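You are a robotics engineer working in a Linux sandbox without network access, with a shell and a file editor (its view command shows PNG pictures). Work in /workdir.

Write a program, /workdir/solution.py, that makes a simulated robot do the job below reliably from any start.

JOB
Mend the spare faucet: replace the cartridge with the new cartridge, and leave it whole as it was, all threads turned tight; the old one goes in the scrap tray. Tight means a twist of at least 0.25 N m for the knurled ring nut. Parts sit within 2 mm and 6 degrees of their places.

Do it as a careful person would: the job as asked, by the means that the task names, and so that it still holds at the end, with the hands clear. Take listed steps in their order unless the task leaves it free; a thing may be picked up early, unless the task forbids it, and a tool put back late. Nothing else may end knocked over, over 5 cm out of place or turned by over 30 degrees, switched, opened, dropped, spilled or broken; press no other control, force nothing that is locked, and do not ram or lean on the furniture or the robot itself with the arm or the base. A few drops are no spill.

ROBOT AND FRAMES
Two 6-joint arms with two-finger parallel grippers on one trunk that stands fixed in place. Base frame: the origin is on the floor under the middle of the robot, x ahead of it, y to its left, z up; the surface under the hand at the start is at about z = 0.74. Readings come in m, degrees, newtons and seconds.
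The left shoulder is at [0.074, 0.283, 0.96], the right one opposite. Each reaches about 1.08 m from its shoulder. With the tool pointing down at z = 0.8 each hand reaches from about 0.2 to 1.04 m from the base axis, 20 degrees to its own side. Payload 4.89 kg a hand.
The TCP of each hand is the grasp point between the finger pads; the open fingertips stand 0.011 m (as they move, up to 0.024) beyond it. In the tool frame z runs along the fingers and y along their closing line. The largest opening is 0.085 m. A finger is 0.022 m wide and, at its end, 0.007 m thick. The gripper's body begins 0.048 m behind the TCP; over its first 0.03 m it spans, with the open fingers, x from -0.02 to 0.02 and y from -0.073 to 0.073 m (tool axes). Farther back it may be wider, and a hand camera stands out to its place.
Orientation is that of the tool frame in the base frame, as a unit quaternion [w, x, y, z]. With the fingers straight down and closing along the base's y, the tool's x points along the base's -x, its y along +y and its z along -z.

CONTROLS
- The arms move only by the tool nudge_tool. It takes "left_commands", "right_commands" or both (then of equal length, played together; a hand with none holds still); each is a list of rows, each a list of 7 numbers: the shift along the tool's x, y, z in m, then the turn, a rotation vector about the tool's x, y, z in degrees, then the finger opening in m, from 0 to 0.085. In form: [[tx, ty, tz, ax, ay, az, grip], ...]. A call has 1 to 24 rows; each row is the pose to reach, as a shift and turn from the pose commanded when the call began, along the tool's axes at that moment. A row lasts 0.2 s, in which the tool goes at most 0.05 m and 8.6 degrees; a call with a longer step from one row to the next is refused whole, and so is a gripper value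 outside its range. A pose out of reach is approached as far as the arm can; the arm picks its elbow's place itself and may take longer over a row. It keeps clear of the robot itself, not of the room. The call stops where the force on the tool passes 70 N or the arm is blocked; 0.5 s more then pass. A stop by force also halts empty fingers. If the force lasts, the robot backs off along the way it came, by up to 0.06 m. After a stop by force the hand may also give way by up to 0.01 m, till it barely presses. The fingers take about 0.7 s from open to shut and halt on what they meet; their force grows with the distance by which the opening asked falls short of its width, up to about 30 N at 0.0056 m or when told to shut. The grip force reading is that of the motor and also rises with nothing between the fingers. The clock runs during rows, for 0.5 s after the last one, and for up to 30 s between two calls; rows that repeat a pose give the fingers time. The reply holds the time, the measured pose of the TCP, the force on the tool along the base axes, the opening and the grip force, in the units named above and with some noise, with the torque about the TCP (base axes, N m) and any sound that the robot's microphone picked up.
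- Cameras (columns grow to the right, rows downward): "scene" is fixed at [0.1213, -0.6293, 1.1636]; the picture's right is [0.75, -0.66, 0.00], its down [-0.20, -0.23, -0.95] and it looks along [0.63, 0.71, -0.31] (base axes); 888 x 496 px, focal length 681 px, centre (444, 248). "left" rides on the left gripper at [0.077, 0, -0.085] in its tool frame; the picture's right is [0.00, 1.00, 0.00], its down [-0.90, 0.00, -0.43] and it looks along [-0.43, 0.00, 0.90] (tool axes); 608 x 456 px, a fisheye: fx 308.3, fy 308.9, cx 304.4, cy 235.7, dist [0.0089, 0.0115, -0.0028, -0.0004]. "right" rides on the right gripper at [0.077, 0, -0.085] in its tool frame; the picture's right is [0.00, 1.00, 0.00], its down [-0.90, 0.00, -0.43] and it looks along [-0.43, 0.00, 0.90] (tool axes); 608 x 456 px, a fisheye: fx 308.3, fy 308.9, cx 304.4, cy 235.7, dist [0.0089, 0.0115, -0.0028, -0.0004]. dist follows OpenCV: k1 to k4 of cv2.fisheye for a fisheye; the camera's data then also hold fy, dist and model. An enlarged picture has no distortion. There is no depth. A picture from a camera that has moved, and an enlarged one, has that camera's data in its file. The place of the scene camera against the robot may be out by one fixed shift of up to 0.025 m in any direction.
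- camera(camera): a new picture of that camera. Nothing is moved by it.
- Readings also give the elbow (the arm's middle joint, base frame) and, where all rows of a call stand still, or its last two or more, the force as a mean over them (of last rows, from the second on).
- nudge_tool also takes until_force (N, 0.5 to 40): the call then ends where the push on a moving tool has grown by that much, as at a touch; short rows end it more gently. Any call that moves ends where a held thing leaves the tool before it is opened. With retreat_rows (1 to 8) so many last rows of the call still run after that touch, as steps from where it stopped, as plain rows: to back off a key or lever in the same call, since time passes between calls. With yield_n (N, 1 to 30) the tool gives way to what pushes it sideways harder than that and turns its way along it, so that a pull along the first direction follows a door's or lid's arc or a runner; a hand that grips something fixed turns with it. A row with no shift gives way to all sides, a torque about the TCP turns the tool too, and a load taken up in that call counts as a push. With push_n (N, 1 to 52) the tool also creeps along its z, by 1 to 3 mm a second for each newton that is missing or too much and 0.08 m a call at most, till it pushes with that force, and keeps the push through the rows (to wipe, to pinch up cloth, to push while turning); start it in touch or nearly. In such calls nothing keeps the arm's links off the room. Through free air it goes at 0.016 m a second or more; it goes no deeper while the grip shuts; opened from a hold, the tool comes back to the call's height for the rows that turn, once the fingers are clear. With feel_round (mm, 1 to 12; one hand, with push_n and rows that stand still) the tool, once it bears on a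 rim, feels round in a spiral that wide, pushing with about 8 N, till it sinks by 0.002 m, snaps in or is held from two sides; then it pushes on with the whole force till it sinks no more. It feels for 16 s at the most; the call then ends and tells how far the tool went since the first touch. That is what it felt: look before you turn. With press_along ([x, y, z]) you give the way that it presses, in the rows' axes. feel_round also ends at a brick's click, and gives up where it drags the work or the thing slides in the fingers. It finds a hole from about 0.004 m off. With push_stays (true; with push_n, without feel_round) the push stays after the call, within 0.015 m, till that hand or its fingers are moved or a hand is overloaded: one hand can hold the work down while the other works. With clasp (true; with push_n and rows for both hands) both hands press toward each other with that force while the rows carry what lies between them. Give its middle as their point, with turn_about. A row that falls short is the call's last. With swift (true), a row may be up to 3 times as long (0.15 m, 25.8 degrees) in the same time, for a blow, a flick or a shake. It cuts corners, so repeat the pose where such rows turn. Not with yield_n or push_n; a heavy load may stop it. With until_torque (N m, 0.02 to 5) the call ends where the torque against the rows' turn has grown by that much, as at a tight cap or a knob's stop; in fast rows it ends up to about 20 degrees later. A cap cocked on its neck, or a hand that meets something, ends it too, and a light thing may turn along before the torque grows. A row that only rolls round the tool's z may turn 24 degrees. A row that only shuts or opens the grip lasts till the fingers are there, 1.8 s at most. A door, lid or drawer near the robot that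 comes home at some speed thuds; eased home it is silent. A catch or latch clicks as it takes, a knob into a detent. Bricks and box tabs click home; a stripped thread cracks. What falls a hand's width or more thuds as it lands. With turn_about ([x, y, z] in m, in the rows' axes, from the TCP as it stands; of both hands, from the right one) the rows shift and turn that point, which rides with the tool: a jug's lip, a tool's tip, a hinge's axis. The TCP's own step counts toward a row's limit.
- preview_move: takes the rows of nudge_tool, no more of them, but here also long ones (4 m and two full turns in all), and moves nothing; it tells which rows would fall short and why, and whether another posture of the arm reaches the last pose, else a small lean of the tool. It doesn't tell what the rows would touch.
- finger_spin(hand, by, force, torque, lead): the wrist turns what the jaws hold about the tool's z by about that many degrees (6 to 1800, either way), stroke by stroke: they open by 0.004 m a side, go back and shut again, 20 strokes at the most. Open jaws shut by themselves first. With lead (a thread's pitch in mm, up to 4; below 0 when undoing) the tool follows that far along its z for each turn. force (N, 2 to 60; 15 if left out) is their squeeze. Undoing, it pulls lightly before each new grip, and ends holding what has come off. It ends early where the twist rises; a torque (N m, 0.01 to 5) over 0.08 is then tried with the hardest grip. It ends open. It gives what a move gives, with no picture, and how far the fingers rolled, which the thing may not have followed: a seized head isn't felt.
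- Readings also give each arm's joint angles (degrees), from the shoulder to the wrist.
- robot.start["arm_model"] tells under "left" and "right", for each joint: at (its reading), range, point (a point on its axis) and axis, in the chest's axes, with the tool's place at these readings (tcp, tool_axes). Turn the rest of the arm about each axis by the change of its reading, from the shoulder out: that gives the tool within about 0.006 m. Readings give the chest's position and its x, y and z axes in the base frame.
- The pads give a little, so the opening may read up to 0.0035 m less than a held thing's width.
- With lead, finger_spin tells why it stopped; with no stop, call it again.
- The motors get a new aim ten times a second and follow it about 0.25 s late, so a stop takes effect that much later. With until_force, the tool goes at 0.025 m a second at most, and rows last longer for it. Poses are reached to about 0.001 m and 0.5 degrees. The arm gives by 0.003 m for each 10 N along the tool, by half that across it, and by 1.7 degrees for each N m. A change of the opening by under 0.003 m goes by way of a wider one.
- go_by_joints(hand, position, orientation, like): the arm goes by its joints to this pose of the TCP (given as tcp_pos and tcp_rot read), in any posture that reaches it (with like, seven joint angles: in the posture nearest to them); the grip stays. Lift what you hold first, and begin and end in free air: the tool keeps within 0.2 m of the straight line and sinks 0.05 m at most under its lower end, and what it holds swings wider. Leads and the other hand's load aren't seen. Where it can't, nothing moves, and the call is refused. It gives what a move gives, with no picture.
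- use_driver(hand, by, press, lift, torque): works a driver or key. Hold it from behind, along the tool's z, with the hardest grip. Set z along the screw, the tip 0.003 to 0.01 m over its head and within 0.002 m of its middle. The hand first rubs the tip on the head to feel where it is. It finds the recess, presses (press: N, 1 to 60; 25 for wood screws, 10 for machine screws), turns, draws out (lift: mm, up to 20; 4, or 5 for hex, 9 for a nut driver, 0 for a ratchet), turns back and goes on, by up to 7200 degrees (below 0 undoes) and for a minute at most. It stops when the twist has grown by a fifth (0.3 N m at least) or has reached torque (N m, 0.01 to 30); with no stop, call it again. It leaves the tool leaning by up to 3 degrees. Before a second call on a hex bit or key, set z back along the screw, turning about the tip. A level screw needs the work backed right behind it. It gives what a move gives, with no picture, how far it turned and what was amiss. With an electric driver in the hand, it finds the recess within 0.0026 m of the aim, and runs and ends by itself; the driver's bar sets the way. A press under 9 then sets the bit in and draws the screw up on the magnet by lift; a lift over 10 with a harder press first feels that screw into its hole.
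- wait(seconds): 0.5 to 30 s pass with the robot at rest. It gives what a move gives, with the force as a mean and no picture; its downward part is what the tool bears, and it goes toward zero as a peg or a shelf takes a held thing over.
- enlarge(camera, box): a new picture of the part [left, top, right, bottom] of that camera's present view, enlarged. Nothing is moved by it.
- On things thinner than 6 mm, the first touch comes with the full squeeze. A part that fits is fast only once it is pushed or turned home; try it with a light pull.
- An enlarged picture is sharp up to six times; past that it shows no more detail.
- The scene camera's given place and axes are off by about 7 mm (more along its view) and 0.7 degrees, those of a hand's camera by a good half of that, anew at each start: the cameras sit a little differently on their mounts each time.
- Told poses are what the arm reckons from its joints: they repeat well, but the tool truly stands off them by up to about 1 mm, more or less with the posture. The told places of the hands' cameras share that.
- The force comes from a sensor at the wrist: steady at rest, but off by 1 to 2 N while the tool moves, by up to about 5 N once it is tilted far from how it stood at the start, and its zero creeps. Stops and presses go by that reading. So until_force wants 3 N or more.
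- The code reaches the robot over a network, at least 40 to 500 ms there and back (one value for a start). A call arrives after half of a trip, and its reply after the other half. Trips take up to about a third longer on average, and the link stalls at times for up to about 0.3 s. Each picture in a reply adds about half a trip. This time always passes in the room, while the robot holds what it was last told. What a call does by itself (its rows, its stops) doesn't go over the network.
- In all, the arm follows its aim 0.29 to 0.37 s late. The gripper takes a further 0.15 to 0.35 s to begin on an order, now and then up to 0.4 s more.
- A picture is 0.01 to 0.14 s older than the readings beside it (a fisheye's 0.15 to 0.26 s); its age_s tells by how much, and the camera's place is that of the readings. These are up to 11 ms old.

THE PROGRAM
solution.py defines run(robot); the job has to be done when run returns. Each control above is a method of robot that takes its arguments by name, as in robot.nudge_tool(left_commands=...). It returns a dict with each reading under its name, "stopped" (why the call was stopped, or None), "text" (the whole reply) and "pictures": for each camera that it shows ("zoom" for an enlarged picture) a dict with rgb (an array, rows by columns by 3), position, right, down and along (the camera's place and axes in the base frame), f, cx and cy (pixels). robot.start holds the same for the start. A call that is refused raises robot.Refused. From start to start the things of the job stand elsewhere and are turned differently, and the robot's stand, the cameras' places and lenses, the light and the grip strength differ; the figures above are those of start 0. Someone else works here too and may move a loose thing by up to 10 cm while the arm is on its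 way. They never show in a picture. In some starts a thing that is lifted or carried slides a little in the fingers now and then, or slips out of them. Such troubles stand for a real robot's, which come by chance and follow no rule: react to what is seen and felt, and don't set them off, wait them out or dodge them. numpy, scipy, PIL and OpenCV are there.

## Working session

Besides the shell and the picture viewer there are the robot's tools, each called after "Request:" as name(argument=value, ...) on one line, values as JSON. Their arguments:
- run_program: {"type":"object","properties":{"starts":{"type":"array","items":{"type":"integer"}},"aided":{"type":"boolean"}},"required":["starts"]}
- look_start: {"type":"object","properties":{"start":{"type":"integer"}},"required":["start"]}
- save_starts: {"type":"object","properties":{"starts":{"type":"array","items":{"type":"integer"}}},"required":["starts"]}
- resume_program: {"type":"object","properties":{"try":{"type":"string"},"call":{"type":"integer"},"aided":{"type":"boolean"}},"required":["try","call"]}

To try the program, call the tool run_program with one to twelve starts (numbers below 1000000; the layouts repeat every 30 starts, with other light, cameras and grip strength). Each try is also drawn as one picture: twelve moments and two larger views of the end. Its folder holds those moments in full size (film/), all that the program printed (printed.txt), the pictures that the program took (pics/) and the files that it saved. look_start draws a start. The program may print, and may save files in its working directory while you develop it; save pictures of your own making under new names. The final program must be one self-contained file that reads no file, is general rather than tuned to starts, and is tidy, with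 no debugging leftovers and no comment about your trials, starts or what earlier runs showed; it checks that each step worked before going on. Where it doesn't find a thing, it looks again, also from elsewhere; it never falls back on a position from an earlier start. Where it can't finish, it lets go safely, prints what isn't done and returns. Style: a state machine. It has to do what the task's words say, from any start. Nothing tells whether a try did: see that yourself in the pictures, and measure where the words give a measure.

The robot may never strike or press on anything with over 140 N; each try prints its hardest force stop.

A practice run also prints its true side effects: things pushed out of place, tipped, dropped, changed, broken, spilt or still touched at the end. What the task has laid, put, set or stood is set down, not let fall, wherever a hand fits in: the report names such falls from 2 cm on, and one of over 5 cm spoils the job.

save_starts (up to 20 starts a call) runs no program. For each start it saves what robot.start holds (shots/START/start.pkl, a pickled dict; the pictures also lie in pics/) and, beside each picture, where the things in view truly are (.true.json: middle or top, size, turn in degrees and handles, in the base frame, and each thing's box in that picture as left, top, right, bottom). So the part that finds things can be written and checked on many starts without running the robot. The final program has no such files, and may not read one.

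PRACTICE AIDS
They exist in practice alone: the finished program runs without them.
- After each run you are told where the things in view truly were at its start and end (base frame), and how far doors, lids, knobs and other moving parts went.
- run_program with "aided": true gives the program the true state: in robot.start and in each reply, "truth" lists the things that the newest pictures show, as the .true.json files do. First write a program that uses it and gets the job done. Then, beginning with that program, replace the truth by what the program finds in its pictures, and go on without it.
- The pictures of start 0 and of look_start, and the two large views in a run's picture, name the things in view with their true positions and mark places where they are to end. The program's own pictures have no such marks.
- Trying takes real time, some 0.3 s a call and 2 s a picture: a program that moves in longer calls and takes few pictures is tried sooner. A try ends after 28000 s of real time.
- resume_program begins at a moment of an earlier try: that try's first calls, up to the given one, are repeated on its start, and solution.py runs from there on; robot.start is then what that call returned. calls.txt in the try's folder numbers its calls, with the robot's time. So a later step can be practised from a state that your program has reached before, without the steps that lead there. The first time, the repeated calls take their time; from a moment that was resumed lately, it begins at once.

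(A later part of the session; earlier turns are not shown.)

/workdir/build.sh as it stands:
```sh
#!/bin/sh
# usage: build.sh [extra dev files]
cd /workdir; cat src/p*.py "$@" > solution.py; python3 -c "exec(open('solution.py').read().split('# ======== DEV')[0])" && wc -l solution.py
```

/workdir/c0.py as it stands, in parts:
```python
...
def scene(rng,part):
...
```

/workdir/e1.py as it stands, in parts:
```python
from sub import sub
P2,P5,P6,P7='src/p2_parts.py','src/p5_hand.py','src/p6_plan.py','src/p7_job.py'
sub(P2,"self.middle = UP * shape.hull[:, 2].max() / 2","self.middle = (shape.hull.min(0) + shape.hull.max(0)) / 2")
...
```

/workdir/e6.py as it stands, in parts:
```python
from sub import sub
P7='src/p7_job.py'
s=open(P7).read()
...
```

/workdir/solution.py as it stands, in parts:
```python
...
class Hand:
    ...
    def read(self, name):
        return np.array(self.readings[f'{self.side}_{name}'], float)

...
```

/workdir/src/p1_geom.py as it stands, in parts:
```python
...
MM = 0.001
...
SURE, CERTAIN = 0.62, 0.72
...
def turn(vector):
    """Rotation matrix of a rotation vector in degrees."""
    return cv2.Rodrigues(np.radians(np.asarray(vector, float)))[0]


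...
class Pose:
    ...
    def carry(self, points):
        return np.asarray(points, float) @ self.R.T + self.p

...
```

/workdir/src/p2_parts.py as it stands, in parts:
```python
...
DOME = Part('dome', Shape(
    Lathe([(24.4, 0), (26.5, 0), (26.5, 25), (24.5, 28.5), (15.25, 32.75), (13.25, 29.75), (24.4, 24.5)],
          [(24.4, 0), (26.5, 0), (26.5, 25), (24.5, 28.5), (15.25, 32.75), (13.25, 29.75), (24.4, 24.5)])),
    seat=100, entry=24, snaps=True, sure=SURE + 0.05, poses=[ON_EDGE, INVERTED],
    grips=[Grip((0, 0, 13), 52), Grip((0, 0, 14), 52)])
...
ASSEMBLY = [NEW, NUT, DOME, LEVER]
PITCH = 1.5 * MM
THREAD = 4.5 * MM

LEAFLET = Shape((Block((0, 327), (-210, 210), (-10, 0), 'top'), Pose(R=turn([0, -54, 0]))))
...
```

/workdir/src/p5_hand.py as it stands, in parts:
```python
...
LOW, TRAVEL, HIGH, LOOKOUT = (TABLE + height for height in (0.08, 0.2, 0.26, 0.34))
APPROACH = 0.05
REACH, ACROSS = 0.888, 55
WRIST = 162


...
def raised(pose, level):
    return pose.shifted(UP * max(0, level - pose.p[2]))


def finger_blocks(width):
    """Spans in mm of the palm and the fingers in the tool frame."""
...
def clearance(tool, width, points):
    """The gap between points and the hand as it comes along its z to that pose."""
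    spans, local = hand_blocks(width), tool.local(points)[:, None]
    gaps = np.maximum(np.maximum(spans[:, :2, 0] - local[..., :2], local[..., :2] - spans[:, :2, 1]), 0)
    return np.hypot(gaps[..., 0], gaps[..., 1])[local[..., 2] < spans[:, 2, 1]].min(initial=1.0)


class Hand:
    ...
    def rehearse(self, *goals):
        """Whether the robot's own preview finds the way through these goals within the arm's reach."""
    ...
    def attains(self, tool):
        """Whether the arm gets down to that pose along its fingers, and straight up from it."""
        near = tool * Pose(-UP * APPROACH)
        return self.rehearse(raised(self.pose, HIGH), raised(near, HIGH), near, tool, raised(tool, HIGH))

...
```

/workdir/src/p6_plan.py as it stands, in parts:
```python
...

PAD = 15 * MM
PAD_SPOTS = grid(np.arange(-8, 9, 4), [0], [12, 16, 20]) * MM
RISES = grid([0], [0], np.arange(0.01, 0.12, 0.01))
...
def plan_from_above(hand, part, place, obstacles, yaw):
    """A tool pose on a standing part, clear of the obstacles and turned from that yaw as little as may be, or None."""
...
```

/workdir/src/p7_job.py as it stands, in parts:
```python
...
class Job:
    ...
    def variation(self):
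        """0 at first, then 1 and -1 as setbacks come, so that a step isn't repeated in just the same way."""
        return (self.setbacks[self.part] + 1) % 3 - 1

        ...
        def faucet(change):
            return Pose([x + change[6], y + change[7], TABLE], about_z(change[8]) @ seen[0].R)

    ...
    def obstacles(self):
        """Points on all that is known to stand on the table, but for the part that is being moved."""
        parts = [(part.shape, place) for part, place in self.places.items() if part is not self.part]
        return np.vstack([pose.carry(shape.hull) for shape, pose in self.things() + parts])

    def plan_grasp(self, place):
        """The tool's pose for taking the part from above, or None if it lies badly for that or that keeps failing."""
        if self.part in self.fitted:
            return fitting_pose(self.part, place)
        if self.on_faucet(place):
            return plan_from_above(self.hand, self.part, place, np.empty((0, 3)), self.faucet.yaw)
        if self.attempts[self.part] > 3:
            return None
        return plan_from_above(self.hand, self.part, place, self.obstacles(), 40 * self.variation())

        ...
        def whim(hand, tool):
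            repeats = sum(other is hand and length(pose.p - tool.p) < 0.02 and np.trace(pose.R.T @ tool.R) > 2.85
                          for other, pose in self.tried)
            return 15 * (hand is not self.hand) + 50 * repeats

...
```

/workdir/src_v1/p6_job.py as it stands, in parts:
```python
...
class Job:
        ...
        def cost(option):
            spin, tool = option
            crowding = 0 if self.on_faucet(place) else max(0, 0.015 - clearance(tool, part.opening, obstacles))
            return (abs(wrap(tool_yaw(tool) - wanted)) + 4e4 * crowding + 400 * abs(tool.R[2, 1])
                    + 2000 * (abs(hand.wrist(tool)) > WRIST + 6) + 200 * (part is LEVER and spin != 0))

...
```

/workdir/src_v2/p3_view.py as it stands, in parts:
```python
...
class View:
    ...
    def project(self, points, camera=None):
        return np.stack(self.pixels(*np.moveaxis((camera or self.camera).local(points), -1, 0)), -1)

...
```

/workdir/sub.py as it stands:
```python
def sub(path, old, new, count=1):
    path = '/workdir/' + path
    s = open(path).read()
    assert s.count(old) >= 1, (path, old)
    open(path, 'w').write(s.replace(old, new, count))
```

View /workdir/pics/m.png

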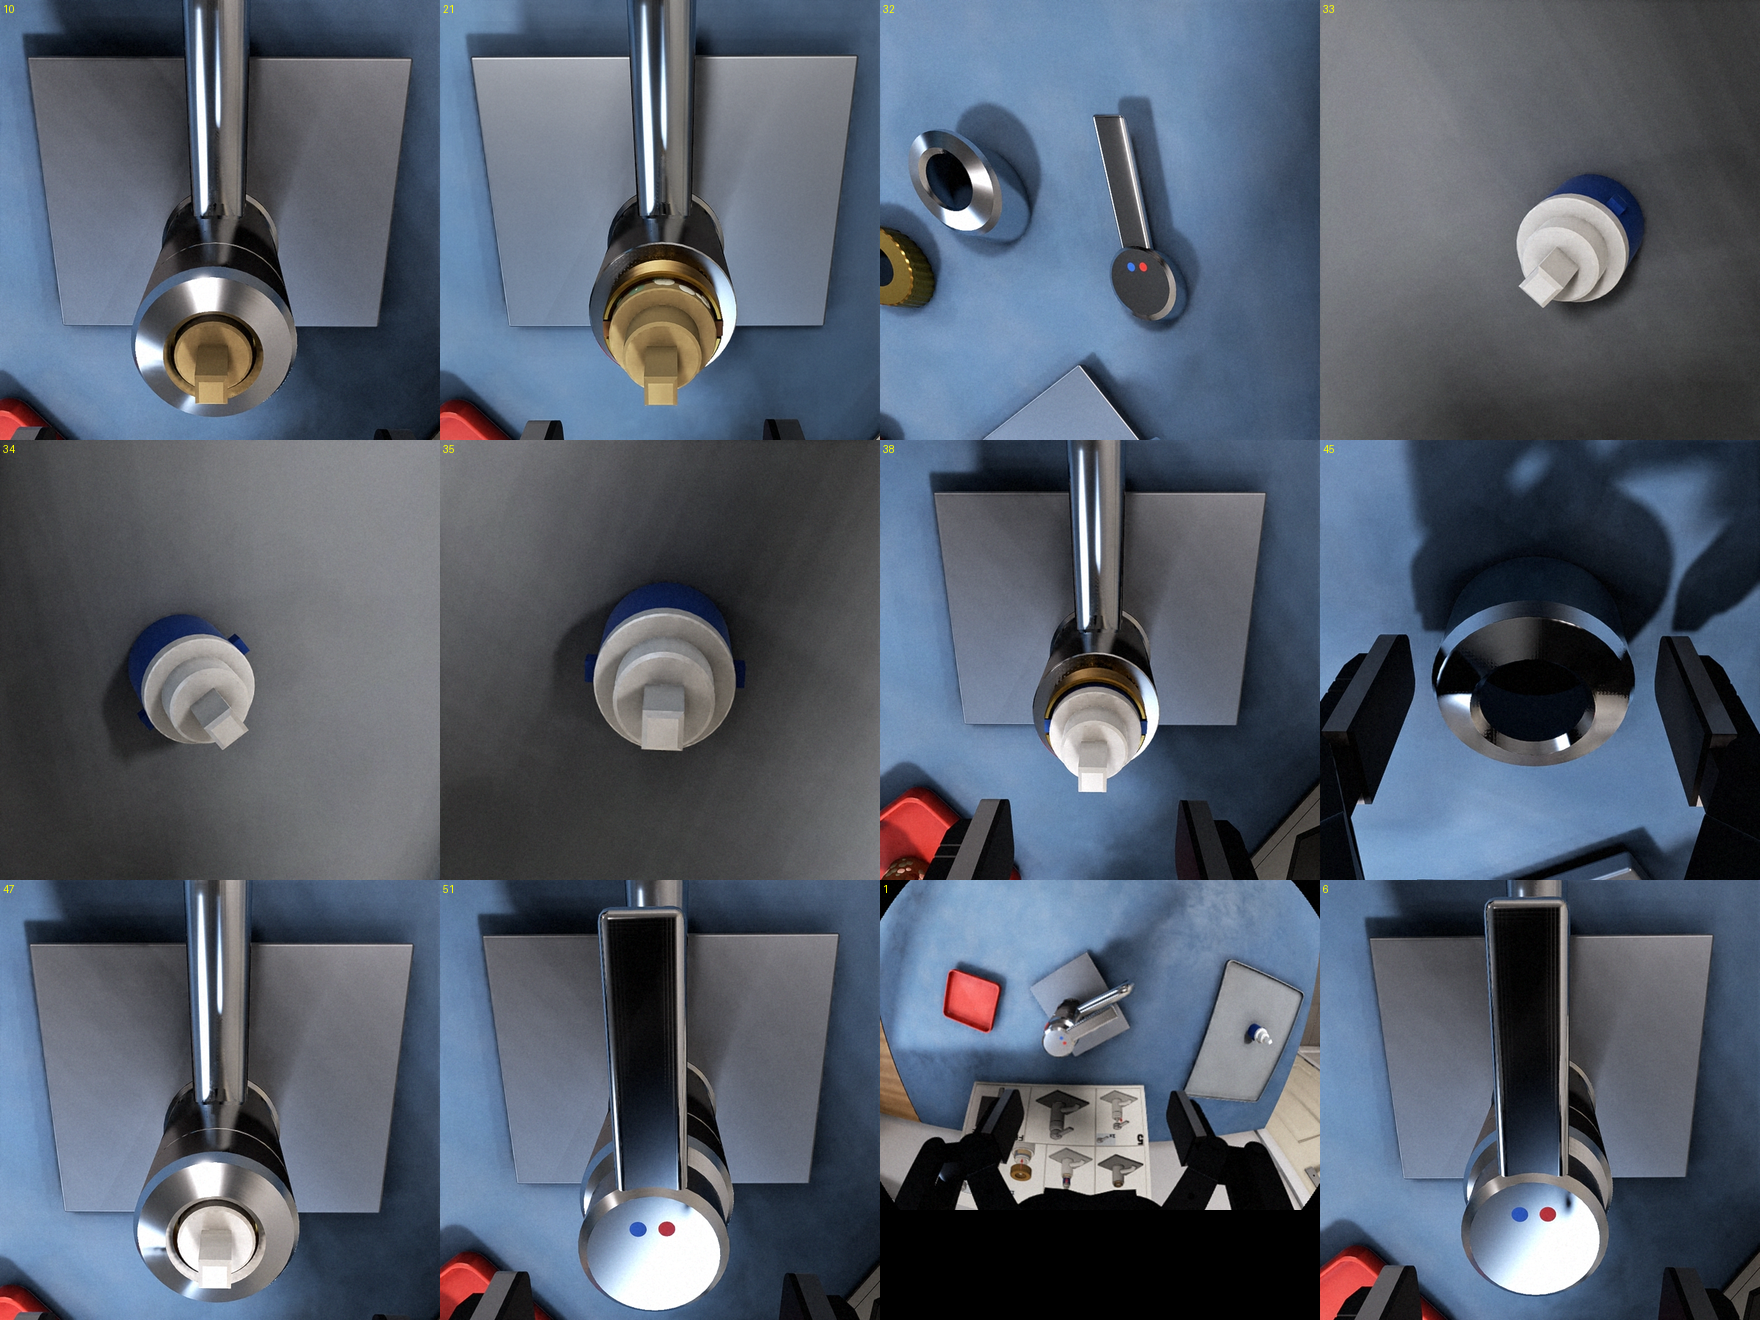

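```bash
cd /workdir && python3 - <<'E'
from sub import sub
sub('src/p7_job.py',"        return plan_from_above(self.hand, self.part, place, self.obstacles(), 40 * self.variation())",
"        yaw = place.yaw * (self.part is DOME) + 40 * self.variation()\n        return plan_from_above(self.hand, self.part, place, self.obstacles(), yaw)")
sub('src/p5_hand.py',"self.rehearse(raised(self.pose, HIGH), raised(near, HIGH), near, tool, raised(tool, HIGH))","self.rehearse(raised(near, HIGH), near, tool, raised(tool, HIGH))")
E
grep -n "preview" runs/035_start153/calls.txt | sed -n '20,24p;300,303p' | cut -c1-400; cat src/p1_geom.py src/p3_view.py
```

```text
223:223 391.1 s preview_move
233:233 423.1 s preview_move
282:282 536.9 s preview_move
283:283 537.1 s preview_move
284:284 537.3 s preview_move
596:596 684.0 s preview_move
597:597 684.1 s preview_move
598:598 684.3 s preview_move
599:599 684.5 s preview_move
import bisect
import collections
import functools
import itertools
import math
import re

import cv2
import numpy as np
from scipy.spatial import ConvexHull, cKDTree
from scipy.spatial.transform import Rotation

MM = 0.001
TABLE = 0.74
UP = np.array([0.0, 0.0, 1.0])
SURE, CERTAIN = 0.62, 0.72


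# ---------------------------------------------------------------- geometry

def turn(vector):
    """Rotation matrix of a rotation vector in degrees."""
    return cv2.Rodrigues(np.radians(np.asarray(vector, float)))[0]


def turn_vector(matrix):
    return Rotation.from_matrix(matrix).as_rotvec(degrees=True)


def about_z(degrees):
    return turn([0, 0, degrees])


def wrap(degrees, period=360.0):
    return (degrees + period / 2) % period - period / 2


def bearing(vector):
    return math.degrees(math.atan2(vector[1], vector[0]))


def length(vector):
    return float(np.linalg.norm(vector))


def aligning(start, end):
    """The least rotation that takes one unit vector to another."""
    axis = np.cross(start, end)
    return turn(axis / (length(axis) + 1e-12) * math.degrees(math.atan2(length(axis), start @ end)))


class Pose:
    """A rigid placing: origin p and axes R (columns)."""

    def __init__(self, p=(0, 0, 0), R=None):
        self.p = np.array(p, float)
        self.R = np.eye(3) if R is None else np.array(R, float)

    def __mul__(self, other):
        return Pose(self.p + self.R @ other.p, self.R @ other.R)

    def inverse(self):
        return Pose(-self.R.T @ self.p, self.R.T)

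    def carry(self, points):
        return np.asarray(points, float) @ self.R.T + self.p

    def local(self, points):
        return (np.asarray(points, float) - self.p) @ self.R

    def shifted(self, shift, spin=(0, 0, 0)):
        """Shifted, and turned about its own origin, along the outer axes."""
        return Pose(self.p + shift, turn(spin) @ self.R)

    @property
    def yaw(self):
        return bearing(self.R[:, 0])

    @property
    def tilt(self):
        return math.degrees(math.acos(np.clip(self.R[2, 2], -1, 1)))


# ---------------------------------------------------------------- shapes

class Lathe:
    """A turned piece, given by its closed (radius, height) section in mm."""
    CELL = 0.25 * MM

    def __init__(self, section, rings=None):
        self.section = np.array(section, float) * MM
        self.rings = self.section if rings is None else np.array(rings, float).reshape(-1, 2) * MM
        self.low = self.section[:, 1].min() - 2 * self.CELL
        cells = (self.section - [0, self.low]) / self.CELL
        solid = np.zeros(np.ceil(cells.max(0)[::-1]).astype(int) + 3, np.uint8)
        cv2.fillPoly(solid, [np.round(cells).astype(np.int32)], 1)
        self.solid = cv2.erode(solid, np.ones((3, 3), np.uint8), borderType=cv2.BORDER_REPLICATE) > 0

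    def contains(self, points):
        column = (np.hypot(points[..., 0], points[..., 1]) / self.CELL + 0.5).astype(int)
        row = ((points[..., 2] - self.low) / self.CELL + 0.5).astype(int)
        return self.solid[np.clip(row, 0, len(self.solid) - 1), np.minimum(column, self.solid.shape[1] - 1)]

    def outline(self, eye, spacing):
        for radius, height in self.rings:
            angle = np.linspace(0, 2 * np.pi, int(2 * np.pi * radius / spacing), endpoint=False)
            cos, sin = np.cos(angle), np.sin(angle)
            yield np.c_[radius * cos, radius * sin, height + 0 * cos], np.c_[-sin, cos, 0 * cos]
        distance, toward = math.hypot(eye[0], eye[1]), math.atan2(eye[1], eye[0])
        for (r0, z0), (r1, z1) in zip(self.section, self.section[1:]):
            if z1 - z0 > 4 * MM and r0 == r1 and 0 < r0 < distance:
                for angle in toward + math.acos(r0 / distance) * np.array([-1, 1]):
                    x, y = r0 * math.cos(angle), r0 * math.sin(angle)
                    yield segment([x, y, z0], [x, y, z1], spacing)

    def hull(self):
        angle = np.radians(np.arange(0, 360, 22.5))
        section = np.vstack([np.linspace(a, b, 1 + int(length(b - a) / (10 * MM)), endpoint=False)
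                             for a, b in zip(self.section, self.section[1:])])
        return np.vstack([np.c_[r * np.cos(angle), r * np.sin(angle), z + 0 * angle] for r, z in section])


class Block:
    """A box, given by its spans in mm; the edges that show are 'all', 'none', the 'top' face's or the 'front' one's."""

    def __init__(self, x, y, z, edges='all'):
        self.spans, self.edges = np.array([x, y, z], float) * MM, edges

    def contains(self, points):
        inside = np.ones(points.shape[:-1], bool)
        for axis, (low, high) in enumerate(self.spans):
            inside &= (points[..., axis] > low + 0.2 * MM) & (points[..., axis] < high - 0.2 * MM)
        return inside

    def outline(self, eye, spacing):
        sight = UP if self.edges == 'top' else eye - self.spans.mean(1)
        axis = np.abs(sight).argmax()
        face = self.spans[axis, int(sight[axis] > 0)]
        for a, b in itertools.combinations(np.array(list(itertools.product(*self.spans))), 2):
            if (a != b).sum() == 1 and (self.edges == 'all' or self.edges != 'none' and a[axis] == b[axis] == face):
                yield segment(a, b, spacing)

    def hull(self):
        ticks = [np.linspace(low, high, 2 + int((high - low) / (10 * MM))) for low, high in self.spans]
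        return np.array(list(itertools.product(*ticks)))


def segment(start, end, spacing):
    start, span = np.array(start, float), np.subtract(end, start)
    count = max(1, round(length(span) / spacing))
    return start + np.outer((np.arange(count) + 0.5) / count, span), np.tile(span / length(span), (count, 1))


class Shape:
    """Pieces, each with its pose in the shape's frame."""
    SIGHT = np.r_[np.arange(1.2, 50, 1.6), np.arange(50, 200, 4.0)] * MM

    def __init__(self, *pieces):
        self.pieces = [piece if isinstance(piece, tuple) else (piece, Pose()) for piece in pieces]
        self.hull = np.vstack([place.carry(piece.hull()) for piece, place in self.pieces])

    def joined(self, other, pose):
        return Shape(*self.pieces, *[(piece, pose * place) for piece, place in other.pieces])

    def hides(self, points, eye):
        spans = np.linalg.norm(eye - points, axis=1, keepdims=True)
        rays = (eye - points) / spans
        points = eye - rays * np.minimum(spans, np.linalg.norm(eye - self.hull, axis=1).max() + 2 * MM)
        hidden = np.zeros(len(points), bool)
        for piece, place in self.pieces:
            path = place.local(points)[:, None] + self.SIGHT[:, None] * (rays @ place.R)[:, None]
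            hidden |= piece.contains(path).any(1)
        return hidden

    def edges(self, eye, spacing):
        """Points on the edges that the shape turns to the eye, with their directions."""
        found = [(place.carry(points), along @ place.R.T) for piece, place in self.pieces
                 for points, along in piece.outline(place.local(eye), spacing)]
        points, along = (np.vstack(column) for column in zip(*found))
        seen = ~self.hides(points, eye)
        return points[seen], along[seen]


# ---------------------------------------------------------------- pictures

def sample(image, uv):
    """Bilinear values of an image at an array of (column, row) places."""
    flat = np.ascontiguousarray(uv, np.float32).reshape(-1, 2)
    padded = np.zeros(((len(flat) // 1024 + 1) * 1024, 2), np.float32)
    padded[:len(flat)] = flat
    values = cv2.remap(image, padded.reshape(-1, 1024, 2), None, cv2.INTER_LINEAR, borderMode=cv2.BORDER_CONSTANT)
    return values.reshape(len(padded), -1)[:len(flat)].reshape(uv.shape[:-1] + image.shape[2:])


class View:
    """A picture with its camera, and the things that may stand before what it is to show."""

    def __init__(self, picture, mount=None, screens=()):
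        self.data, self.rgb, self.screens = picture, picture['rgb'], list(screens)
        axes = Rotation.from_matrix(np.transpose([picture[key] for key in ('right', 'down', 'along')])).as_matrix()
        self.told = Pose(picture['position'], axes)
        self.camera = self.told * (mount or Pose())
        self.fisheye = picture.get('model') == 'fisheye'
        self.focal = float(picture['f']), float(picture['fy' if self.fisheye else 'f'])
        self.centre = float(picture['cx']) - 0.5, float(picture['cy']) - 0.5
        self.size = np.array(self.rgb.shape[1::-1])
        self.fields = {}

    def pixels(self, x, y, z):
        """Column and row of places given along the camera's axes."""
        if self.fisheye:
            across = np.sqrt(x * x + y * y) + 1e-9
            angle = np.arctan2(across, z)
            square, (k1, k2, k3, k4) = angle * angle, map(float, self.data['dist'])
            factor = angle * (1 + square * (k1 + square * (k2 + square * (k3 + square * k4)))) / across
        else:
            factor = 1 / np.maximum(z, 1e-4)
        return self.centre[0] + self.focal[0] * x * factor, self.centre[1] + self.focal[1] * y * factor

    def project(self, points, camera=None):
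        return np.stack(self.pixels(*np.moveaxis((camera or self.camera).local(points), -1, 0)), -1)

    def shows(self, uv, margin=3):
        inside = ((uv > margin) & (uv < self.size - 1 - margin)).all(-1)
        return inside & (np.linalg.norm(uv - self.centre, axis=-1) < 335) if self.fisheye else inside

    def screened(self, points):
        hidden = np.zeros(len(points), bool)
        for shape, pose in self.screens:
            hidden |= shape.hides(pose.local(points), pose.local(self.camera.p))
        return hidden

    def scale(self, point):
        """Pixels for each metre at that point."""
        return self.focal[0] / length(point - self.camera.p)

    def field(self, blur=0.0):
        """Edge strength and direction as a double-angle vector, free of contrast and its sign."""
        blur = round(blur * 2) / 2 if blur < 3 else round(blur)
        if not self.fields:
            smooth = cv2.GaussianBlur(np.log(self.rgb.astype(np.float32) + 16), (0, 0), 0.9)
            gx, gy = (cv2.Sobel(smooth, -1, *order, scale=1 / 8) for order in ((1, 0), (0, 1)))
            xx, yy, xy = (gx * gx).sum(2), (gy * gy).sum(2), (gx * gy).sum(2)
            self.relief = np.sqrt(xx + yy)
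            around = cv2.GaussianBlur(xx + yy, (0, 0), 2.5) + 0.035 ** 2
            self.fields[0] = np.dstack([xx - yy, 2 * xy]) / (0.5 * (xx + yy) + around)[..., None]
        if blur not in self.fields:
            self.fields[blur] = cv2.GaussianBlur(self.fields[0], (0, 0), blur) * math.hypot(1, blur / 1.3)
        return self.fields[blur]

    def edges(self, shape, pose, spacing):
        """The shape's edge points that this picture shows, their directions (shape's frame) and their share of all."""
        points, along = shape.edges(pose.local(self.camera.p), spacing)
        placed = pose.carry(points)
        uv = self.project(placed)
        step = np.linalg.norm(self.project(placed + MM * along @ pose.R.T) - uv, axis=1)
        keep = self.shows(uv) & (step > 0.25 * MM * self.scale(pose.p))
        keep[keep] = ~self.screened(placed[keep])
        return points[keep], along[keep], keep.mean()

    def normals(self, points, along):
        uv = self.project(points)
        step = self.project(points + 0.5 * MM * along) - uv
        step /= np.linalg.norm(step, axis=-1, keepdims=True) + 1e-9
        return uv, np.stack([-step[..., 1], step[..., 0]], -1)

    def response(self, uv, normal, blur=0.0):
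        """How well the picture's edges at uv run across these normals."""
        field = sample(self.field(blur), uv)
        nx, ny = normal[..., 0], normal[..., 1]
        return field[..., 0] * (nx * nx - ny * ny) + field[..., 1] * 2 * nx * ny


def match(views, shape, pose):
    """The share of the shape's outline that the pictures bear out; less if most of it is out of sight."""
    found, crowds, in_sight = [], [], 0.0
    for view in views:
        points, along, share = view.edges(shape, pose, 1.5 * MM)
        in_sight += share / len(views)
        if len(points):
            uv, normal = view.normals(pose.carry(points), along @ pose.R.T)
            offsets = np.linspace(-1, 1, 3) * max(0.7, 0.25 * MM * view.scale(pose.p))
            found += list(view.response(uv[:, None] + offsets[:, None] * normal[:, None], normal[:, None]).max(1))
            crowds += list(cKDTree(uv).query_ball_point(uv, 0.8 * MM * view.scale(pose.p), return_length=True))
    if len(found) < 30 * len(views):
        return 0.0
    return np.average(np.clip(np.array(found) / 0.7, -0.3, 1), weights=1 / np.array(crowds)) * min(1, in_sight / 0.4)


def adjust(scene, spread, reaches, spacing=1.5 * MM):
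    """Fits parameters so that shapes lie on the pictures' edges.

    scene(x) lists (view, camera, shape, pose); x starts at zero with the given spread.
    Each of the reaches is one round, with edges sought so far to either side."""
    spread = np.array(spread, float)
    x = np.zeros(len(spread))
    for reach in reaches:
        marks = []
        for view, camera, shape, pose in scene(x):
            view.camera = camera
            points, along, _ = view.edges(shape, pose, spacing)
            uv, normal = view.normals(pose.carry(points), along @ pose.R.T)
            span = max(1.5, reach * view.scale(pose.p))
            offsets = np.arange(-math.ceil(2 * span), math.ceil(2 * span) + 1) * 0.5
            profile = view.response(uv[:, None] + offsets[:, None] * normal[:, None], normal[:, None], 0.5)
            peak = np.clip((profile * np.exp(-0.7 * (offsets / span) ** 2)).argmax(1), 1, len(offsets) - 2)
            before, top, after = (profile[np.arange(len(uv)), peak + k] for k in (-1, 0, 1))
            offset = offsets[peak] + np.clip(0.25 * (after - before) / np.maximum(2 * top - before - after, 1e-3), -1, 1)
            weight = np.clip(top - 0.15, 0, 0.6)
            marks.append((points, normal, uv + offset[:, None] * normal, weight, span))

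        def misses(values):
            return np.concatenate([((view.project(pose.carry(points), camera) - target) * normal).sum(1)
                                   for (view, camera, _, pose), (points, normal, target, _, _) in zip(scene(values), marks)])

        weight = np.concatenate([mark[3] for mark in marks])
        width = np.concatenate([np.full(len(mark[3]), max(0.6, 0.4 * mark[4])) for mark in marks])
        miss = misses(x)
        slope = np.transpose([(misses(x + 0.01 * step) - miss) / 0.01 for step in np.diag(spread)])
        change = np.zeros(len(x))
        for _ in range(6):
            trust = 0.1 * weight / (1 + ((miss + slope @ change) / width) ** 2) ** 2
            change = -np.linalg.solve((slope.T * trust) @ slope + np.eye(len(x)), slope.T @ (trust * miss) + x / spread)
        x = x + change * spread
    for view, camera, _, _ in scene(x):
        view.camera = camera
    return x
```

```bash
cd /workdir && cat src/p4_find.py; awk '$1>=590 && $1<=650' runs/035_start153/dev.txt | grep -v "rehearse False" | cut -c1-170; awk '$1>=590 && $1<=650' runs/035_start153/dev.txt | grep "rehearse False" | awk 'NR%100==1' | cut -c1-150
```

```text
# ---------------------------------------------------------------- finding things in pictures

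def sweep(view, points, along, shifts, blur):
    """The score of a set of edge points for each of many shifts."""
    ends = [view.camera.local(points + step * along).astype(np.float32) for step in (0, MM)]
    scores = []
    for chunk in np.array_split((shifts @ view.camera.R).astype(np.float32), 1 + len(shifts) // 500):
        (u, v), (du, dv) = (view.pixels(*(end[:, k] + chunk[:, k, None] for k in range(3))) for end in ends)
        du, dv = du - u, dv - v
        field = cv2.remap(view.field(blur), u, v, cv2.INTER_LINEAR)
        response = (field[..., 0] * (dv * dv - du * du) - field[..., 1] * 2 * du * dv) / (du * du + dv * dv + 1e-9)
        scores.append(np.minimum(response, 1).mean(1))
    return np.concatenate(scores)


def thinned(points, along, count):
    keep = np.unique(np.linspace(0, len(points) - 1, count).astype(int))
    return points[keep], along[keep]


def grid(xs, ys, zs=(0.0,)):
    return np.stack(np.meshgrid(xs, ys, zs, indexing='ij'), -1).reshape(-1, 3)


def ranked(scored):
    return sorted(scored, key=lambda pair: -pair[0])


def best(scored):
    return ranked(scored)[0]


def distinct(scored, apart, count):
    """The best of (score, pose) pairs, leaving out those that lie close to a better one."""
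    kept = []
    for score, pose in ranked(scored):
        if len(kept) < count and all(length(pose.p - other.p) > apart for _, other in kept):
            kept.append((score, pose))
    return kept


def scan(view, shape, rests, shifts, step, count):
    """Likely poses of a shape: any of the rest poses at any of the shifts, which lie that step apart."""
    shifts = shifts[view.shows(view.project(shifts + UP * TABLE), 8)]
    if not len(shifts):
        return []
    blur = 0.6 * step * view.scale(np.median(shifts, 0) + UP * TABLE)
    scored = []
    for rest in rests:
        points, along = thinned(*shape.edges(rest.local(rest.p + UP), 2 * MM), 70)
        scores = sweep(view, rest.carry(points), along @ rest.R.T, shifts, blur)
        scored += [(scores[i], rest.shifted(shifts[i])) for i in np.argsort(-scores)[:12 * count]]
    return [pose for _, pose in distinct(scored, 3 * step, count)]


def settle(views, shape, pose, spread, reaches=(2.0, 1.2, 0.7), axes=np.eye(3)):
    """The fitted (match, pose); spread is the doubt in its shift (mm) and turn (degrees) along the axes."""
    free = np.flatnonzero(spread)
    units = np.array([MM, MM, MM, 1, 1, 1])

    def posed(x):
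        change = np.zeros(6)
        change[free] = x
        return pose.shifted(axes @ change[:3], axes @ change[3:])

    spacing = max(1.5 * MM, 2.5 / views[0].scale(pose.p))
    fitted = posed(adjust(lambda x: [(view, view.camera, shape, posed(x)) for view in views], (units * spread)[free],
                          np.array(reaches) * MM, spacing))
    return match(views, shape, fitted), fitted


def seek(views, shape, guesses, reach, spread, tries=2, axes=np.eye(3), rises=(0.0,)):
    """The best (match, pose) within reach of the guesses, along the first two of the axes."""
    step = max(reach / 12, 1.2 * MM, 1.5 / views[0].scale(guesses[0].p))
    ticks = np.arange(-round(reach / step), round(reach / step) + 1) * step
    shifts = grid(ticks, ticks, rises) @ axes.T
    scored = []
    for guess in guesses:
        scores = np.zeros(len(shifts))
        for view in views:
            points, along, _ = view.edges(shape, guess, 2 * MM)
            if len(points) >= 15:
                points, along = thinned(points, along, 160 // len(views))
                scores += sweep(view, guess.carry(points), along @ guess.R.T, shifts, 0.6 * step * view.scale(guess.p))
        if scores.any():
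            scored += distinct([(scores[i], guess.shifted(shifts[i])) for i in np.argsort(-scores)[:12]], 3 * step, 2)
    reaches = (max(2.0, 1.5 * step / MM), 1.6, 1.0, 0.7)
    fits = [settle(views, shape, pose, spread, reaches, axes) for _, pose in ranked(scored)[:tries]]
    return best([(0.0, guesses[0]), *fits])


def turned(pose, angles):
    return [pose.shifted(0, [0, 0, angle]) for angle in angles]


def leant(part, pose, angles):
    """The part's pose tipped about its middle to all sides."""
    middle = pose.carry(part.middle)
    spins = [about_z(side) @ [angle, 0, 0] for angle in angles for side in range(0, 360, 60)]
    return [Pose(middle, turn(spin) @ pose.R) * Pose(-part.middle) for spin in spins]


def polish(views, shape, found, spread, variants, axes=np.eye(3)):
    """Tries to better a (match, pose) by fitting again from variants of the pose."""
    for _ in range(3):
        better = best(settle(views, shape, pose, spread, (1.4, 1.0, 0.7), axes) for pose in variants(found[1]))
        if better[0] < found[0] + 0.015:
            return best([found, better])
        found = better
    return found


def fit_faucet(view, shape, guess, reach, doubt=0.3):
    """The faucet's (match, pose) near a guess; doubt is that in its height, in mm."""
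    spread, rises = [5, 5, doubt, 0, 0, 3], np.unique(np.round([-doubt, 0, doubt])) * MM
    found = seek([view], shape, turned(guess, (-6, -3, 0, 3, 6)), reach, spread, rises=rises)
    return found if found[0] > 0.8 else polish([view], shape, found, spread, lambda pose: turned(pose, (-2, 2)))


def restarts(view, part, sideways=None):
    """Variants of a part's pose along the ways in which one picture leaves most doubt."""
    def variants(pose):
        ray = (pose.p - view.camera.p) / length(pose.p - view.camera.p)
        poses = [pose.shifted(ray * step * MM) for step in (-4, 4)]
        if part.period:
            poses += [pose * Pose(R=about_z(angle)) for angle in (-4, -2, 2, 4)]
        if sideways is not None:
            poses += [pose.shifted(0, sideways * angle) for angle in (-4, 4)]
        return poses
    return variants


def fit_part(views, part, guesses, reach, tilt=0.0, tries=3, rises=(0.0,)):
    """A part's (match, pose) near the guesses; tilt is the doubt in its lean, in degrees."""
    spread = [5, 5, 4, tilt, tilt, 5]
    found = seek(views, part.shape, guesses, reach, spread, tries, rises=rises)
    if found[0] < 0.35:
        return found
    if part.period == 180:
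        spins = [found[1] * Pose(R=about_z(angle)) for angle in part.yaws(10)]
        found = seek(views, part.shape, spins, 0, spread, 4)
    score, pose = polish(views, part.shape, found, spread, restarts(views[0], part))
    if len(views) > 1:
        score = np.mean([settle([view], part.shape, pose, [1.5, 1.5, 0, 0, 0, 0])[0] for view in views])
    return score, pose


def fit_fixture(view, shape, yaws, xs, ys):
    """The pose of a large thing that stands on the table within these spans, or None."""
    guesses = scan(view, shape, turned(Pose(UP * TABLE), yaws), grid(np.arange(*xs, 0.008), np.arange(*ys, 0.008)),
                   0.008, 4)
    score, pose = best([(0.0, None)] + [seek([view], shape, turned(guess, (-2, 0, 2)), 0.02, [6, 6, 2, 0, 0, 3], 1)
                                        for guess in guesses])
    return pose if score > 0.4 else None


def past_edge(top, shown):
    """Which rows of a view from above, in log colours, lie beyond the table's near edge."""
    colour = top - top.mean(2, keepdims=True)
    bare = shown & (np.linalg.norm(colour - np.median(colour[shown], 0), axis=2) < 0.15)
    return np.cumsum(bare.sum(1) > 0.4 * shown.sum(1))[:, None] > 8


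def blobs(view, known):
    """(strength, point) of places on the table with edges of all directions that no known (shape, pose) explains."""
    height, eye = TABLE + 0.018, view.camera.p
    ticks = np.arange(-300, 300) * MM
    points = grid(eye[0] + ticks, eye[1] + ticks, [height]).reshape(600, 600, 3)
    uv = view.project(points)
    top = cv2.GaussianBlur(np.log(sample(view.rgb, uv).astype(np.float32) + 16), (0, 0), 1.2)
    explained = view.screened(points[2::5, 2::5].reshape(-1, 3)).reshape(120, 120).repeat(5, 0).repeat(5, 1)
    for shape, pose in known:
        rays = pose.carry(shape.edges(pose.local(eye), 2 * MM)[0]) - eye
        cells = np.clip(rays[:, :2] * (height - eye[2]) / rays[:, 2:] / MM + 300, 0, 599).astype(int)
        explained[cells[:, 0], cells[:, 1]] = True
    explained = cv2.dilate(explained.astype(np.uint8), np.ones((9, 9))) > 0
    gx, gy = (cv2.Sobel(top, -1, *order, scale=1 / 8) for order in ((1, 0), (0, 1)))
    xx, yy, xy = (gx * gx).sum(2), (gy * gy).sum(2), (gx * gy).sum(2)
    shown = view.shows(uv, 6) & ~explained
    weight = (shown & past_edge(top, shown)) / (np.sqrt(xx + yy) + 0.06) ** 2
    total, *aligned = (cv2.GaussianBlur(term * weight, (0, 0), 12) for term in (xx + yy, xx - yy, 2 * xy))
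    strength = total - np.hypot(*aligned)
    peaks = (strength == cv2.dilate(strength, np.ones((35, 35)))) & (strength > 0.12)
    return list(zip(strength[peaks], points[peaks]))


def fit_rests(views, part, rests, point, reach):
    """The best (match, pose) near a point for each way of lying among these rest poses."""
    placed = [rest.shifted(point * [1, 1, 0]) for rest in rests]
    return [seek(views, part.shape, list(alike), reach, [5, 5, 5, 8, 8, 8], 5, rises=(0.0, 0.006, 0.012))
            for _, alike in itertools.groupby(placed, key=lambda rest: tuple(np.round(rest.R[2], 1)))]


def identify(views, part, point, reach):
    """The (match, pose) of a part that lies near a point in any way: flat, on edge, raised or leaning."""
    found = fit_rests(views, part, part.rests, point, reach)
    if best(found)[0] < CERTAIN and part is not LEVER:
        slanted = [part.resting(about_z(yaw) @ turn([0, tilt, 0]))
                   for tilt in (45, 68, 112, 135) for yaw in range(0, 360, 12)]
        found += fit_rests(views, part, slanted, point, reach)
    for score, pose in ranked(found)[:3]:
        if score < 0.85:
            found.append(seek(views, part.shape, leant(part, pose, (12, 24)), 0.01, [5, 5, 5, 8, 8, 8], 3,
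                              rises=(-0.004, 0.0, 0.004, 0.008)))
            _, pose = best([(score, pose), found[-1]])
        found.append(fit_part(views, part, [pose], 0, tilt=5))
        if best(found)[0] > 0.85:
            break
    score, pose = best(found)
    return score, rested(part, pose)


def rested(part, pose):
    """The pose made exact if the part stands or lies nearly flat, and kept out of the table."""
    axis = pose.R[:, 2]
    for flat in (UP, -UP, (axis - UP * axis[2]) / (length(axis[:2]) + 1e-9)):
        if axis @ flat > math.cos(math.radians(5)):
            pose = Pose(pose.carry(part.middle), aligning(axis, flat) @ pose.R) * Pose(-part.middle)
    return pose.shifted(UP * max(0, TABLE - pose.carry(part.shape.hull)[:, 2].min()))


def warmth(views, part, pose, rings):
    """How much more red than blue, from -1 to 1, the visible points are of rings (radius, height) on a part."""
    angle = np.radians(np.arange(0, 360, 10))
    points = np.vstack([np.c_[r * np.cos(angle), r * np.sin(angle), z + 0 * angle] for r, z in rings]) * MM
    tints = []
    for view in views:
        facing = pose.carry(points[~part.shape.hides(points, pose.local(view.camera.p))])
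        uv = view.project(facing[~view.screened(facing)])
        red, _, blue = sample(view.rgb, uv[view.shows(uv)]).astype(float).T
        tints += list((red - blue) / (red + blue + 10))
    return tints


def right_colour(views, part, pose):
    """The new cartridge is blue, the old one brown and the nut golden."""
    if part in (DOME, LEVER):
        return True
    rings = [(17, 14.4), (17, 18.1), (24.1, 8)] if part is NUT else [(17.6, height) for height in (6, 10, 14, 18)]
    tints = warmth(views, part, pose, rings)
    return len(tints) < 8 or (np.median(tints) < 0.05 if part is NEW else np.percentile(tints, 75) > 0.05)


def fit_tray(view):
    """The pose of the red scrap tray with x along its length, if all of it is in view."""
    step, xs, ys = 0.003, np.arange(0.3, 1.1, 0.003), np.arange(-0.7, 0.7, 0.003)
    uv = view.project(grid(xs, ys, [TABLE + 0.018])).reshape(len(xs), len(ys), 2)
    red, green, blue = np.moveaxis(sample(view.rgb, uv).astype(float), -1, 0)
    mask = (red > 1.6 * np.maximum(green, blue) + 8) & view.shows(uv)
    mask = cv2.morphologyEx(mask.astype(np.uint8), cv2.MORPH_CLOSE, np.ones((3, 3), np.uint8))
    for contour in sorted(cv2.findContours(mask, cv2.RETR_EXTERNAL, cv2.CHAIN_APPROX_SIMPLE)[0],
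                          key=cv2.contourArea, reverse=True)[:2]:
        corners = cv2.boxPoints(cv2.minAreaRect(contour))[:, ::-1] * step + [xs[0], ys[0]]
        short, long = sorted((corners[1] - corners[0], corners[2] - corners[1]), key=length)
        if abs(length(short) - 0.11) < 0.018 and abs(length(long) - 0.13) < 0.018:
            return Pose([*corners.mean(0), TABLE], about_z(bearing(long)))
    return None
 591.9     play 9   l p[ 495.5   81.4 1001.4] yaw -0.0 lean 0 w 45.2 F[0.9 0.4 0.3] Tz 0.00
 593.1   look 69 left wide
 595.7     play 8   l p[715.6  39.5 940.6] yaw 60.1 lean 0 w 85.2 F[0.4 0.5 0.3] Tz 0.01
 596.9   look 70 left zoom
 598.7     play 4   l p[826.2 -24.9 939.5] yaw 60.0 lean 0 w 85.2 F[0.8 0.4 0. ] Tz 0.01
 599.9   look 71 left zoom
 599.9   part new cartridge 0.79 (779.0 38.3 756.0 y-3.8 t89.7) mid[776.6   3.9 756.1] T[[0.777, 0.003, 0.758] y86.0 t90 z0.731] 2.2s
 599.9   PLAN None 10.3s
 599.9 STATE shove new cartridge
 599.9   SHOVE left [-20.7055 -77.2741   0.    ] p [0.789 0.057 0.78 ] yaw -150 lean [0. 0. 0.] j7 -133 7.6s
 638.5     play 9   l p[ 494.7   81.4 1000.9] yaw 0.2 lean 0 w 85.2 F[0.  0.  0.8] Tz 0.00
 639.6   look 72 left wide
 642.3     play 8   l p[716.1  38.4 940.4] yaw 60.0 lean 0 w 85.2 F[0.5 0.1 0.2] Tz 0.01
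 643.4   look 73 left zoom
 645.2     play 4   l p[826.2 -24.8 939.8] yaw 59.7 lean 0 w 85.2 F[-0.1  0.2 -0.2] Tz 0.01
 646.4   look 74 left zoom
 646.4   part new cartridge 0.79 (779.2 38.3 755.9 y-3.7 t89.8) mid[776.9   3.9 756. ] T[[0.777, 0.003, 0.758] y86.0 t90 z0.731] 2.1s
 646.4   SHOVE None 19.9s
 646.4 TROUBLE Setback('there is no room to get at the new cartridge') T[[0.777, 0.003, 0.758] y86.0 t90 z0.731]
 646.4 STATE withdraw new cartridge
 646.4 STATE choose new cartridge
 646.4 STATE search new cartridge
 599.9   rehearse False left [ 0.77 -0.02  0.77] [ 34. -15.   0.]
 599.9   rehearse False left [ 0.77 -0.02  0.77] [ 14. -16.   0.]
 646.4   rehearse False left [0.79 0.07 0.78] [-40.   0.   0.]
 646.4   rehearse False left [0.79 0.06 0.77] [0. 0. 0.]
 646.4   rehearse False left [0.78 0.06 0.78] [0. 0. 0.]
 646.4   rehearse False left [ 0.76 -0.05  0.77] [0. 0. 0.]
 646.4   rehearse False left [0.74 0.01 0.78] [0. 0. 0.]
 646.4   rehearse False left [ 0.75 -0.01  0.78] [20. -0.  0.]
```

```bash
cd /workdir && awk 'length>120{print FILENAME":"FNR": "$0}' src/*.py; python3 -m pyflakes --version 2>&1 | head -1; ./build.sh; python3 - <<'E'
import ast,re,collections
s=open('solution.py').read(); t=ast.parse(s)
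words=collections.Counter(re.findall(r'\w+',s))
for n in ast.walk(t):
    if isinstance(n,(ast.FunctionDef,ast.ClassDef)) and words[n.name]<2: print('unused def',n.name)
    if isinstance(n,ast.Name) and isinstance(n.ctx,ast.Store) and words[n.id]<2: print('unused name',n.id)
    if isinstance(n,ast.Attribute) and isinstance(n.ctx,ast.Store):
        if not any(isinstance(m,ast.Attribute) and isinstance(m.ctx,ast.Load) and m.attr==n.attr for m in ast.walk(t)): print('unused attr',n.attr)
    if isinstance(n,ast.FunctionDef):
        loads={m.id for m in ast.walk(n) if isinstance(m,ast.Name) and isinstance(m.ctx,ast.Load)}
        for m in ast.walk(n):
            if isinstance(m,ast.Name) and isinstance(m.ctx,ast.Store) and m.id not in loads and m.id!='_': print('unused local',n.name,m.id)
        for a in n.args.args:
            if a.arg not in loads and a.arg!='self': print('unused arg',n.name,a.arg)
E
grep -n "#" solution.py | grep -v "# -----"; grep -n "open(\|truth\|pickle\|print" solution.py
```

```text
src/p3_view.py:127:             offset = offsets[peak] + np.clip(0.25 * (after - before) / np.maximum(2 * top - before - after, 1e-3), -1, 1)
src/p3_view.py:133:                                    for (view, camera, _, pose), (points, normal, target, _, _) in zip(scene(values), marks)])
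src/p5_hand.py:51:     return np.array(finger_blocks(width) + [((-42, 42), (-45, 45), (-90, -76)), ((40, 102), (-25, 25), (-90, -72))]) * MM
src/p5_hand.py:149:                    and min(around.query(pose.carry(outline))[0].min(), clearance(pose, self.grip.width, obstacles)) > 0.025
src/p5_hand.py:223:         """Moves to the goal at a height at which nothing is in the way; if the obstacles are given, as low as may be."""
src/p6_plan.py:133:     """The (hand, grip, tool pose) that lets a badly lying part be set down best, or None; whim(hand, tool) adds cost."""
python3.13: No module named pyflakes
1964 solution.py
unused def __mul__
185:# Each frame has z up from the foot of the thing; spout and handle point along -x.
984:# Costs are on one scale, on which a degree of needless turning counts about one.
1214:ENGAGED = 900  # degrees of thread that the nut holds by, at the least
1215:TIGHT = 0.45  # N m
1216:HOLD_DOWN = 10  # N left on a snapped part, so that the opening fingers cannot pull it off
1217:GIVE = 0.38 * MM  # for each N of push
1218:PATIENCE = 18  # setbacks for each part
1219:LOST = 6  # setbacks that a vain search counts as
1255:                print(f'{state.__name__}: {trouble}')
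1258:                print(f'Stopping: {trouble}.')
1533:                print(f'While leaving: {trouble}')
1537:        print('Not done: ' + '; '.join(undone) + '.' if undone else 'The faucet is mended.')
```

```bash
cd /workdir && python3 - <<'E'
from sub import sub
sub('src/p3_view.py',"""            offset = offsets[peak] + np.clip(0.25 * (after - before) / np.maximum(2 * top - before - after, 1e-3), -1, 1)
""","""            bend = np.maximum(2 * top - before - after, 1e-3)
            offset = offsets[peak] + np.clip(0.25 * (after - before) / bend, -1, 1)
""")
sub('src/p3_view.py',"""            return np.concatenate([((view.project(pose.carry(points), camera) - target) * normal).sum(1)
                                   for (view, camera, _, pose), (points, normal, target, _, _) in zip(scene(values), marks)])
""","""            pairs = zip(scene(values), marks)
            return np.concatenate([((view.project(pose.carry(points), camera) - target) * normal).sum(1)
                                   for (view, camera, _, pose), (points, normal, target, _, _) in pairs])
""")
sub('src/p5_hand.py',"""    return np.array(finger_blocks(width) + [((-42, 42), (-45, 45), (-90, -76)), ((40, 102), (-25, 25), (-90, -72))]) * MM
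""","""    wrist, camera = ((-42, 42), (-45, 45), (-90, -76)), ((40, 102), (-25, 25), (-90, -72))
    return np.array([*finger_blocks(width), wrist, camera]) * MM
""")
sub('src/p5_hand.py',"""                   and min(around.query(pose.carry(outline))[0].min(), clearance(pose, self.grip.width, obstacles)) > 0.025
""","""                   and around.query(pose.carry(outline))[0].min() > 0.025
                   and clearance(pose, self.grip.width, obstacles) > 0.025
""")
sub('src/p5_hand.py','"""Moves to the goal at a height at which nothing is in the way; if the obstacles are given, as low as may be."""',
 '"""Moves to the goal at a height at which nothing is in the way; given the obstacles, as low as may be."""')
sub('src/p6_plan.py','''"""The (hand, grip, tool pose) that lets a badly lying part be set down best, or None; whim(hand, tool) adds cost."""''',
 '''"""The (hand, grip, tool pose) that best turns up a badly lying part, or None; whim(hand, tool) adds cost."""''')
sub('src/p1_geom.py',"import bisect\n",'''"""Replaces the cartridge of the spare faucet.

Lever, dome and ring nut come off and are stood on the table, the old cartridge is stood in the scrap tray, and the new
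cartridge, the nut, the dome and the lever go on in turn. Things are found by fitting their outlines to the pictures of
the hand cameras. Each step is checked by sight, force or sound; a part that was dropped or moved is looked for again,
and stood upright if need be. The state machine is the class Job at the end.
"""
import bisect
''')
sub('src/p1_geom.py',"SURE, CERTAIN = 0.62, 0.72\n","SURE, CERTAIN = 0.62, 0.72  # shares of an outline that a picture has to bear out\n")
sub('src/p5_hand.py',"""APPROACH = 0.05
REACH, ACROSS = 0.888, 55
WRIST = 162
""","""APPROACH = 0.05  # the last stretch to a part, along the fingers
REACH, ACROSS = 0.888, 55  # from the arm's base, in m and in degrees toward the other side
WRIST = 162  # degrees of roll to either side
""")
sub('src/p2_parts.py',"""PITCH = 1.5 * MM
THREAD = 4.5 * MM
""","""PITCH = 1.5 * MM
THREAD = 4.5 * MM  # how far above its seat the loose nut rests
""")
sub('src/p6_plan.py',"PAD = 15 * MM\n","PAD = 15 * MM  # from the TCP to the spot on the pads that holds a part\n")
E
awk 'length>120{print FILENAME":"FNR": "$0}' src/*.py; ./build.sh dev.py; cp -r src src_v3
```

```text
2056 solution.py
```

```bash
cd /workdir && cat > cfg.py <<'E'
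SALT = 11; RATE = 0.004; MOST = 2
WEIGHT = {'fit': 0.7, 'finish': 0, 'dome': 1.5, 'lever': 1.5}
E
./build.sh dev.py x_rand.py cfg.py
```

```text
2084 solution.py
```

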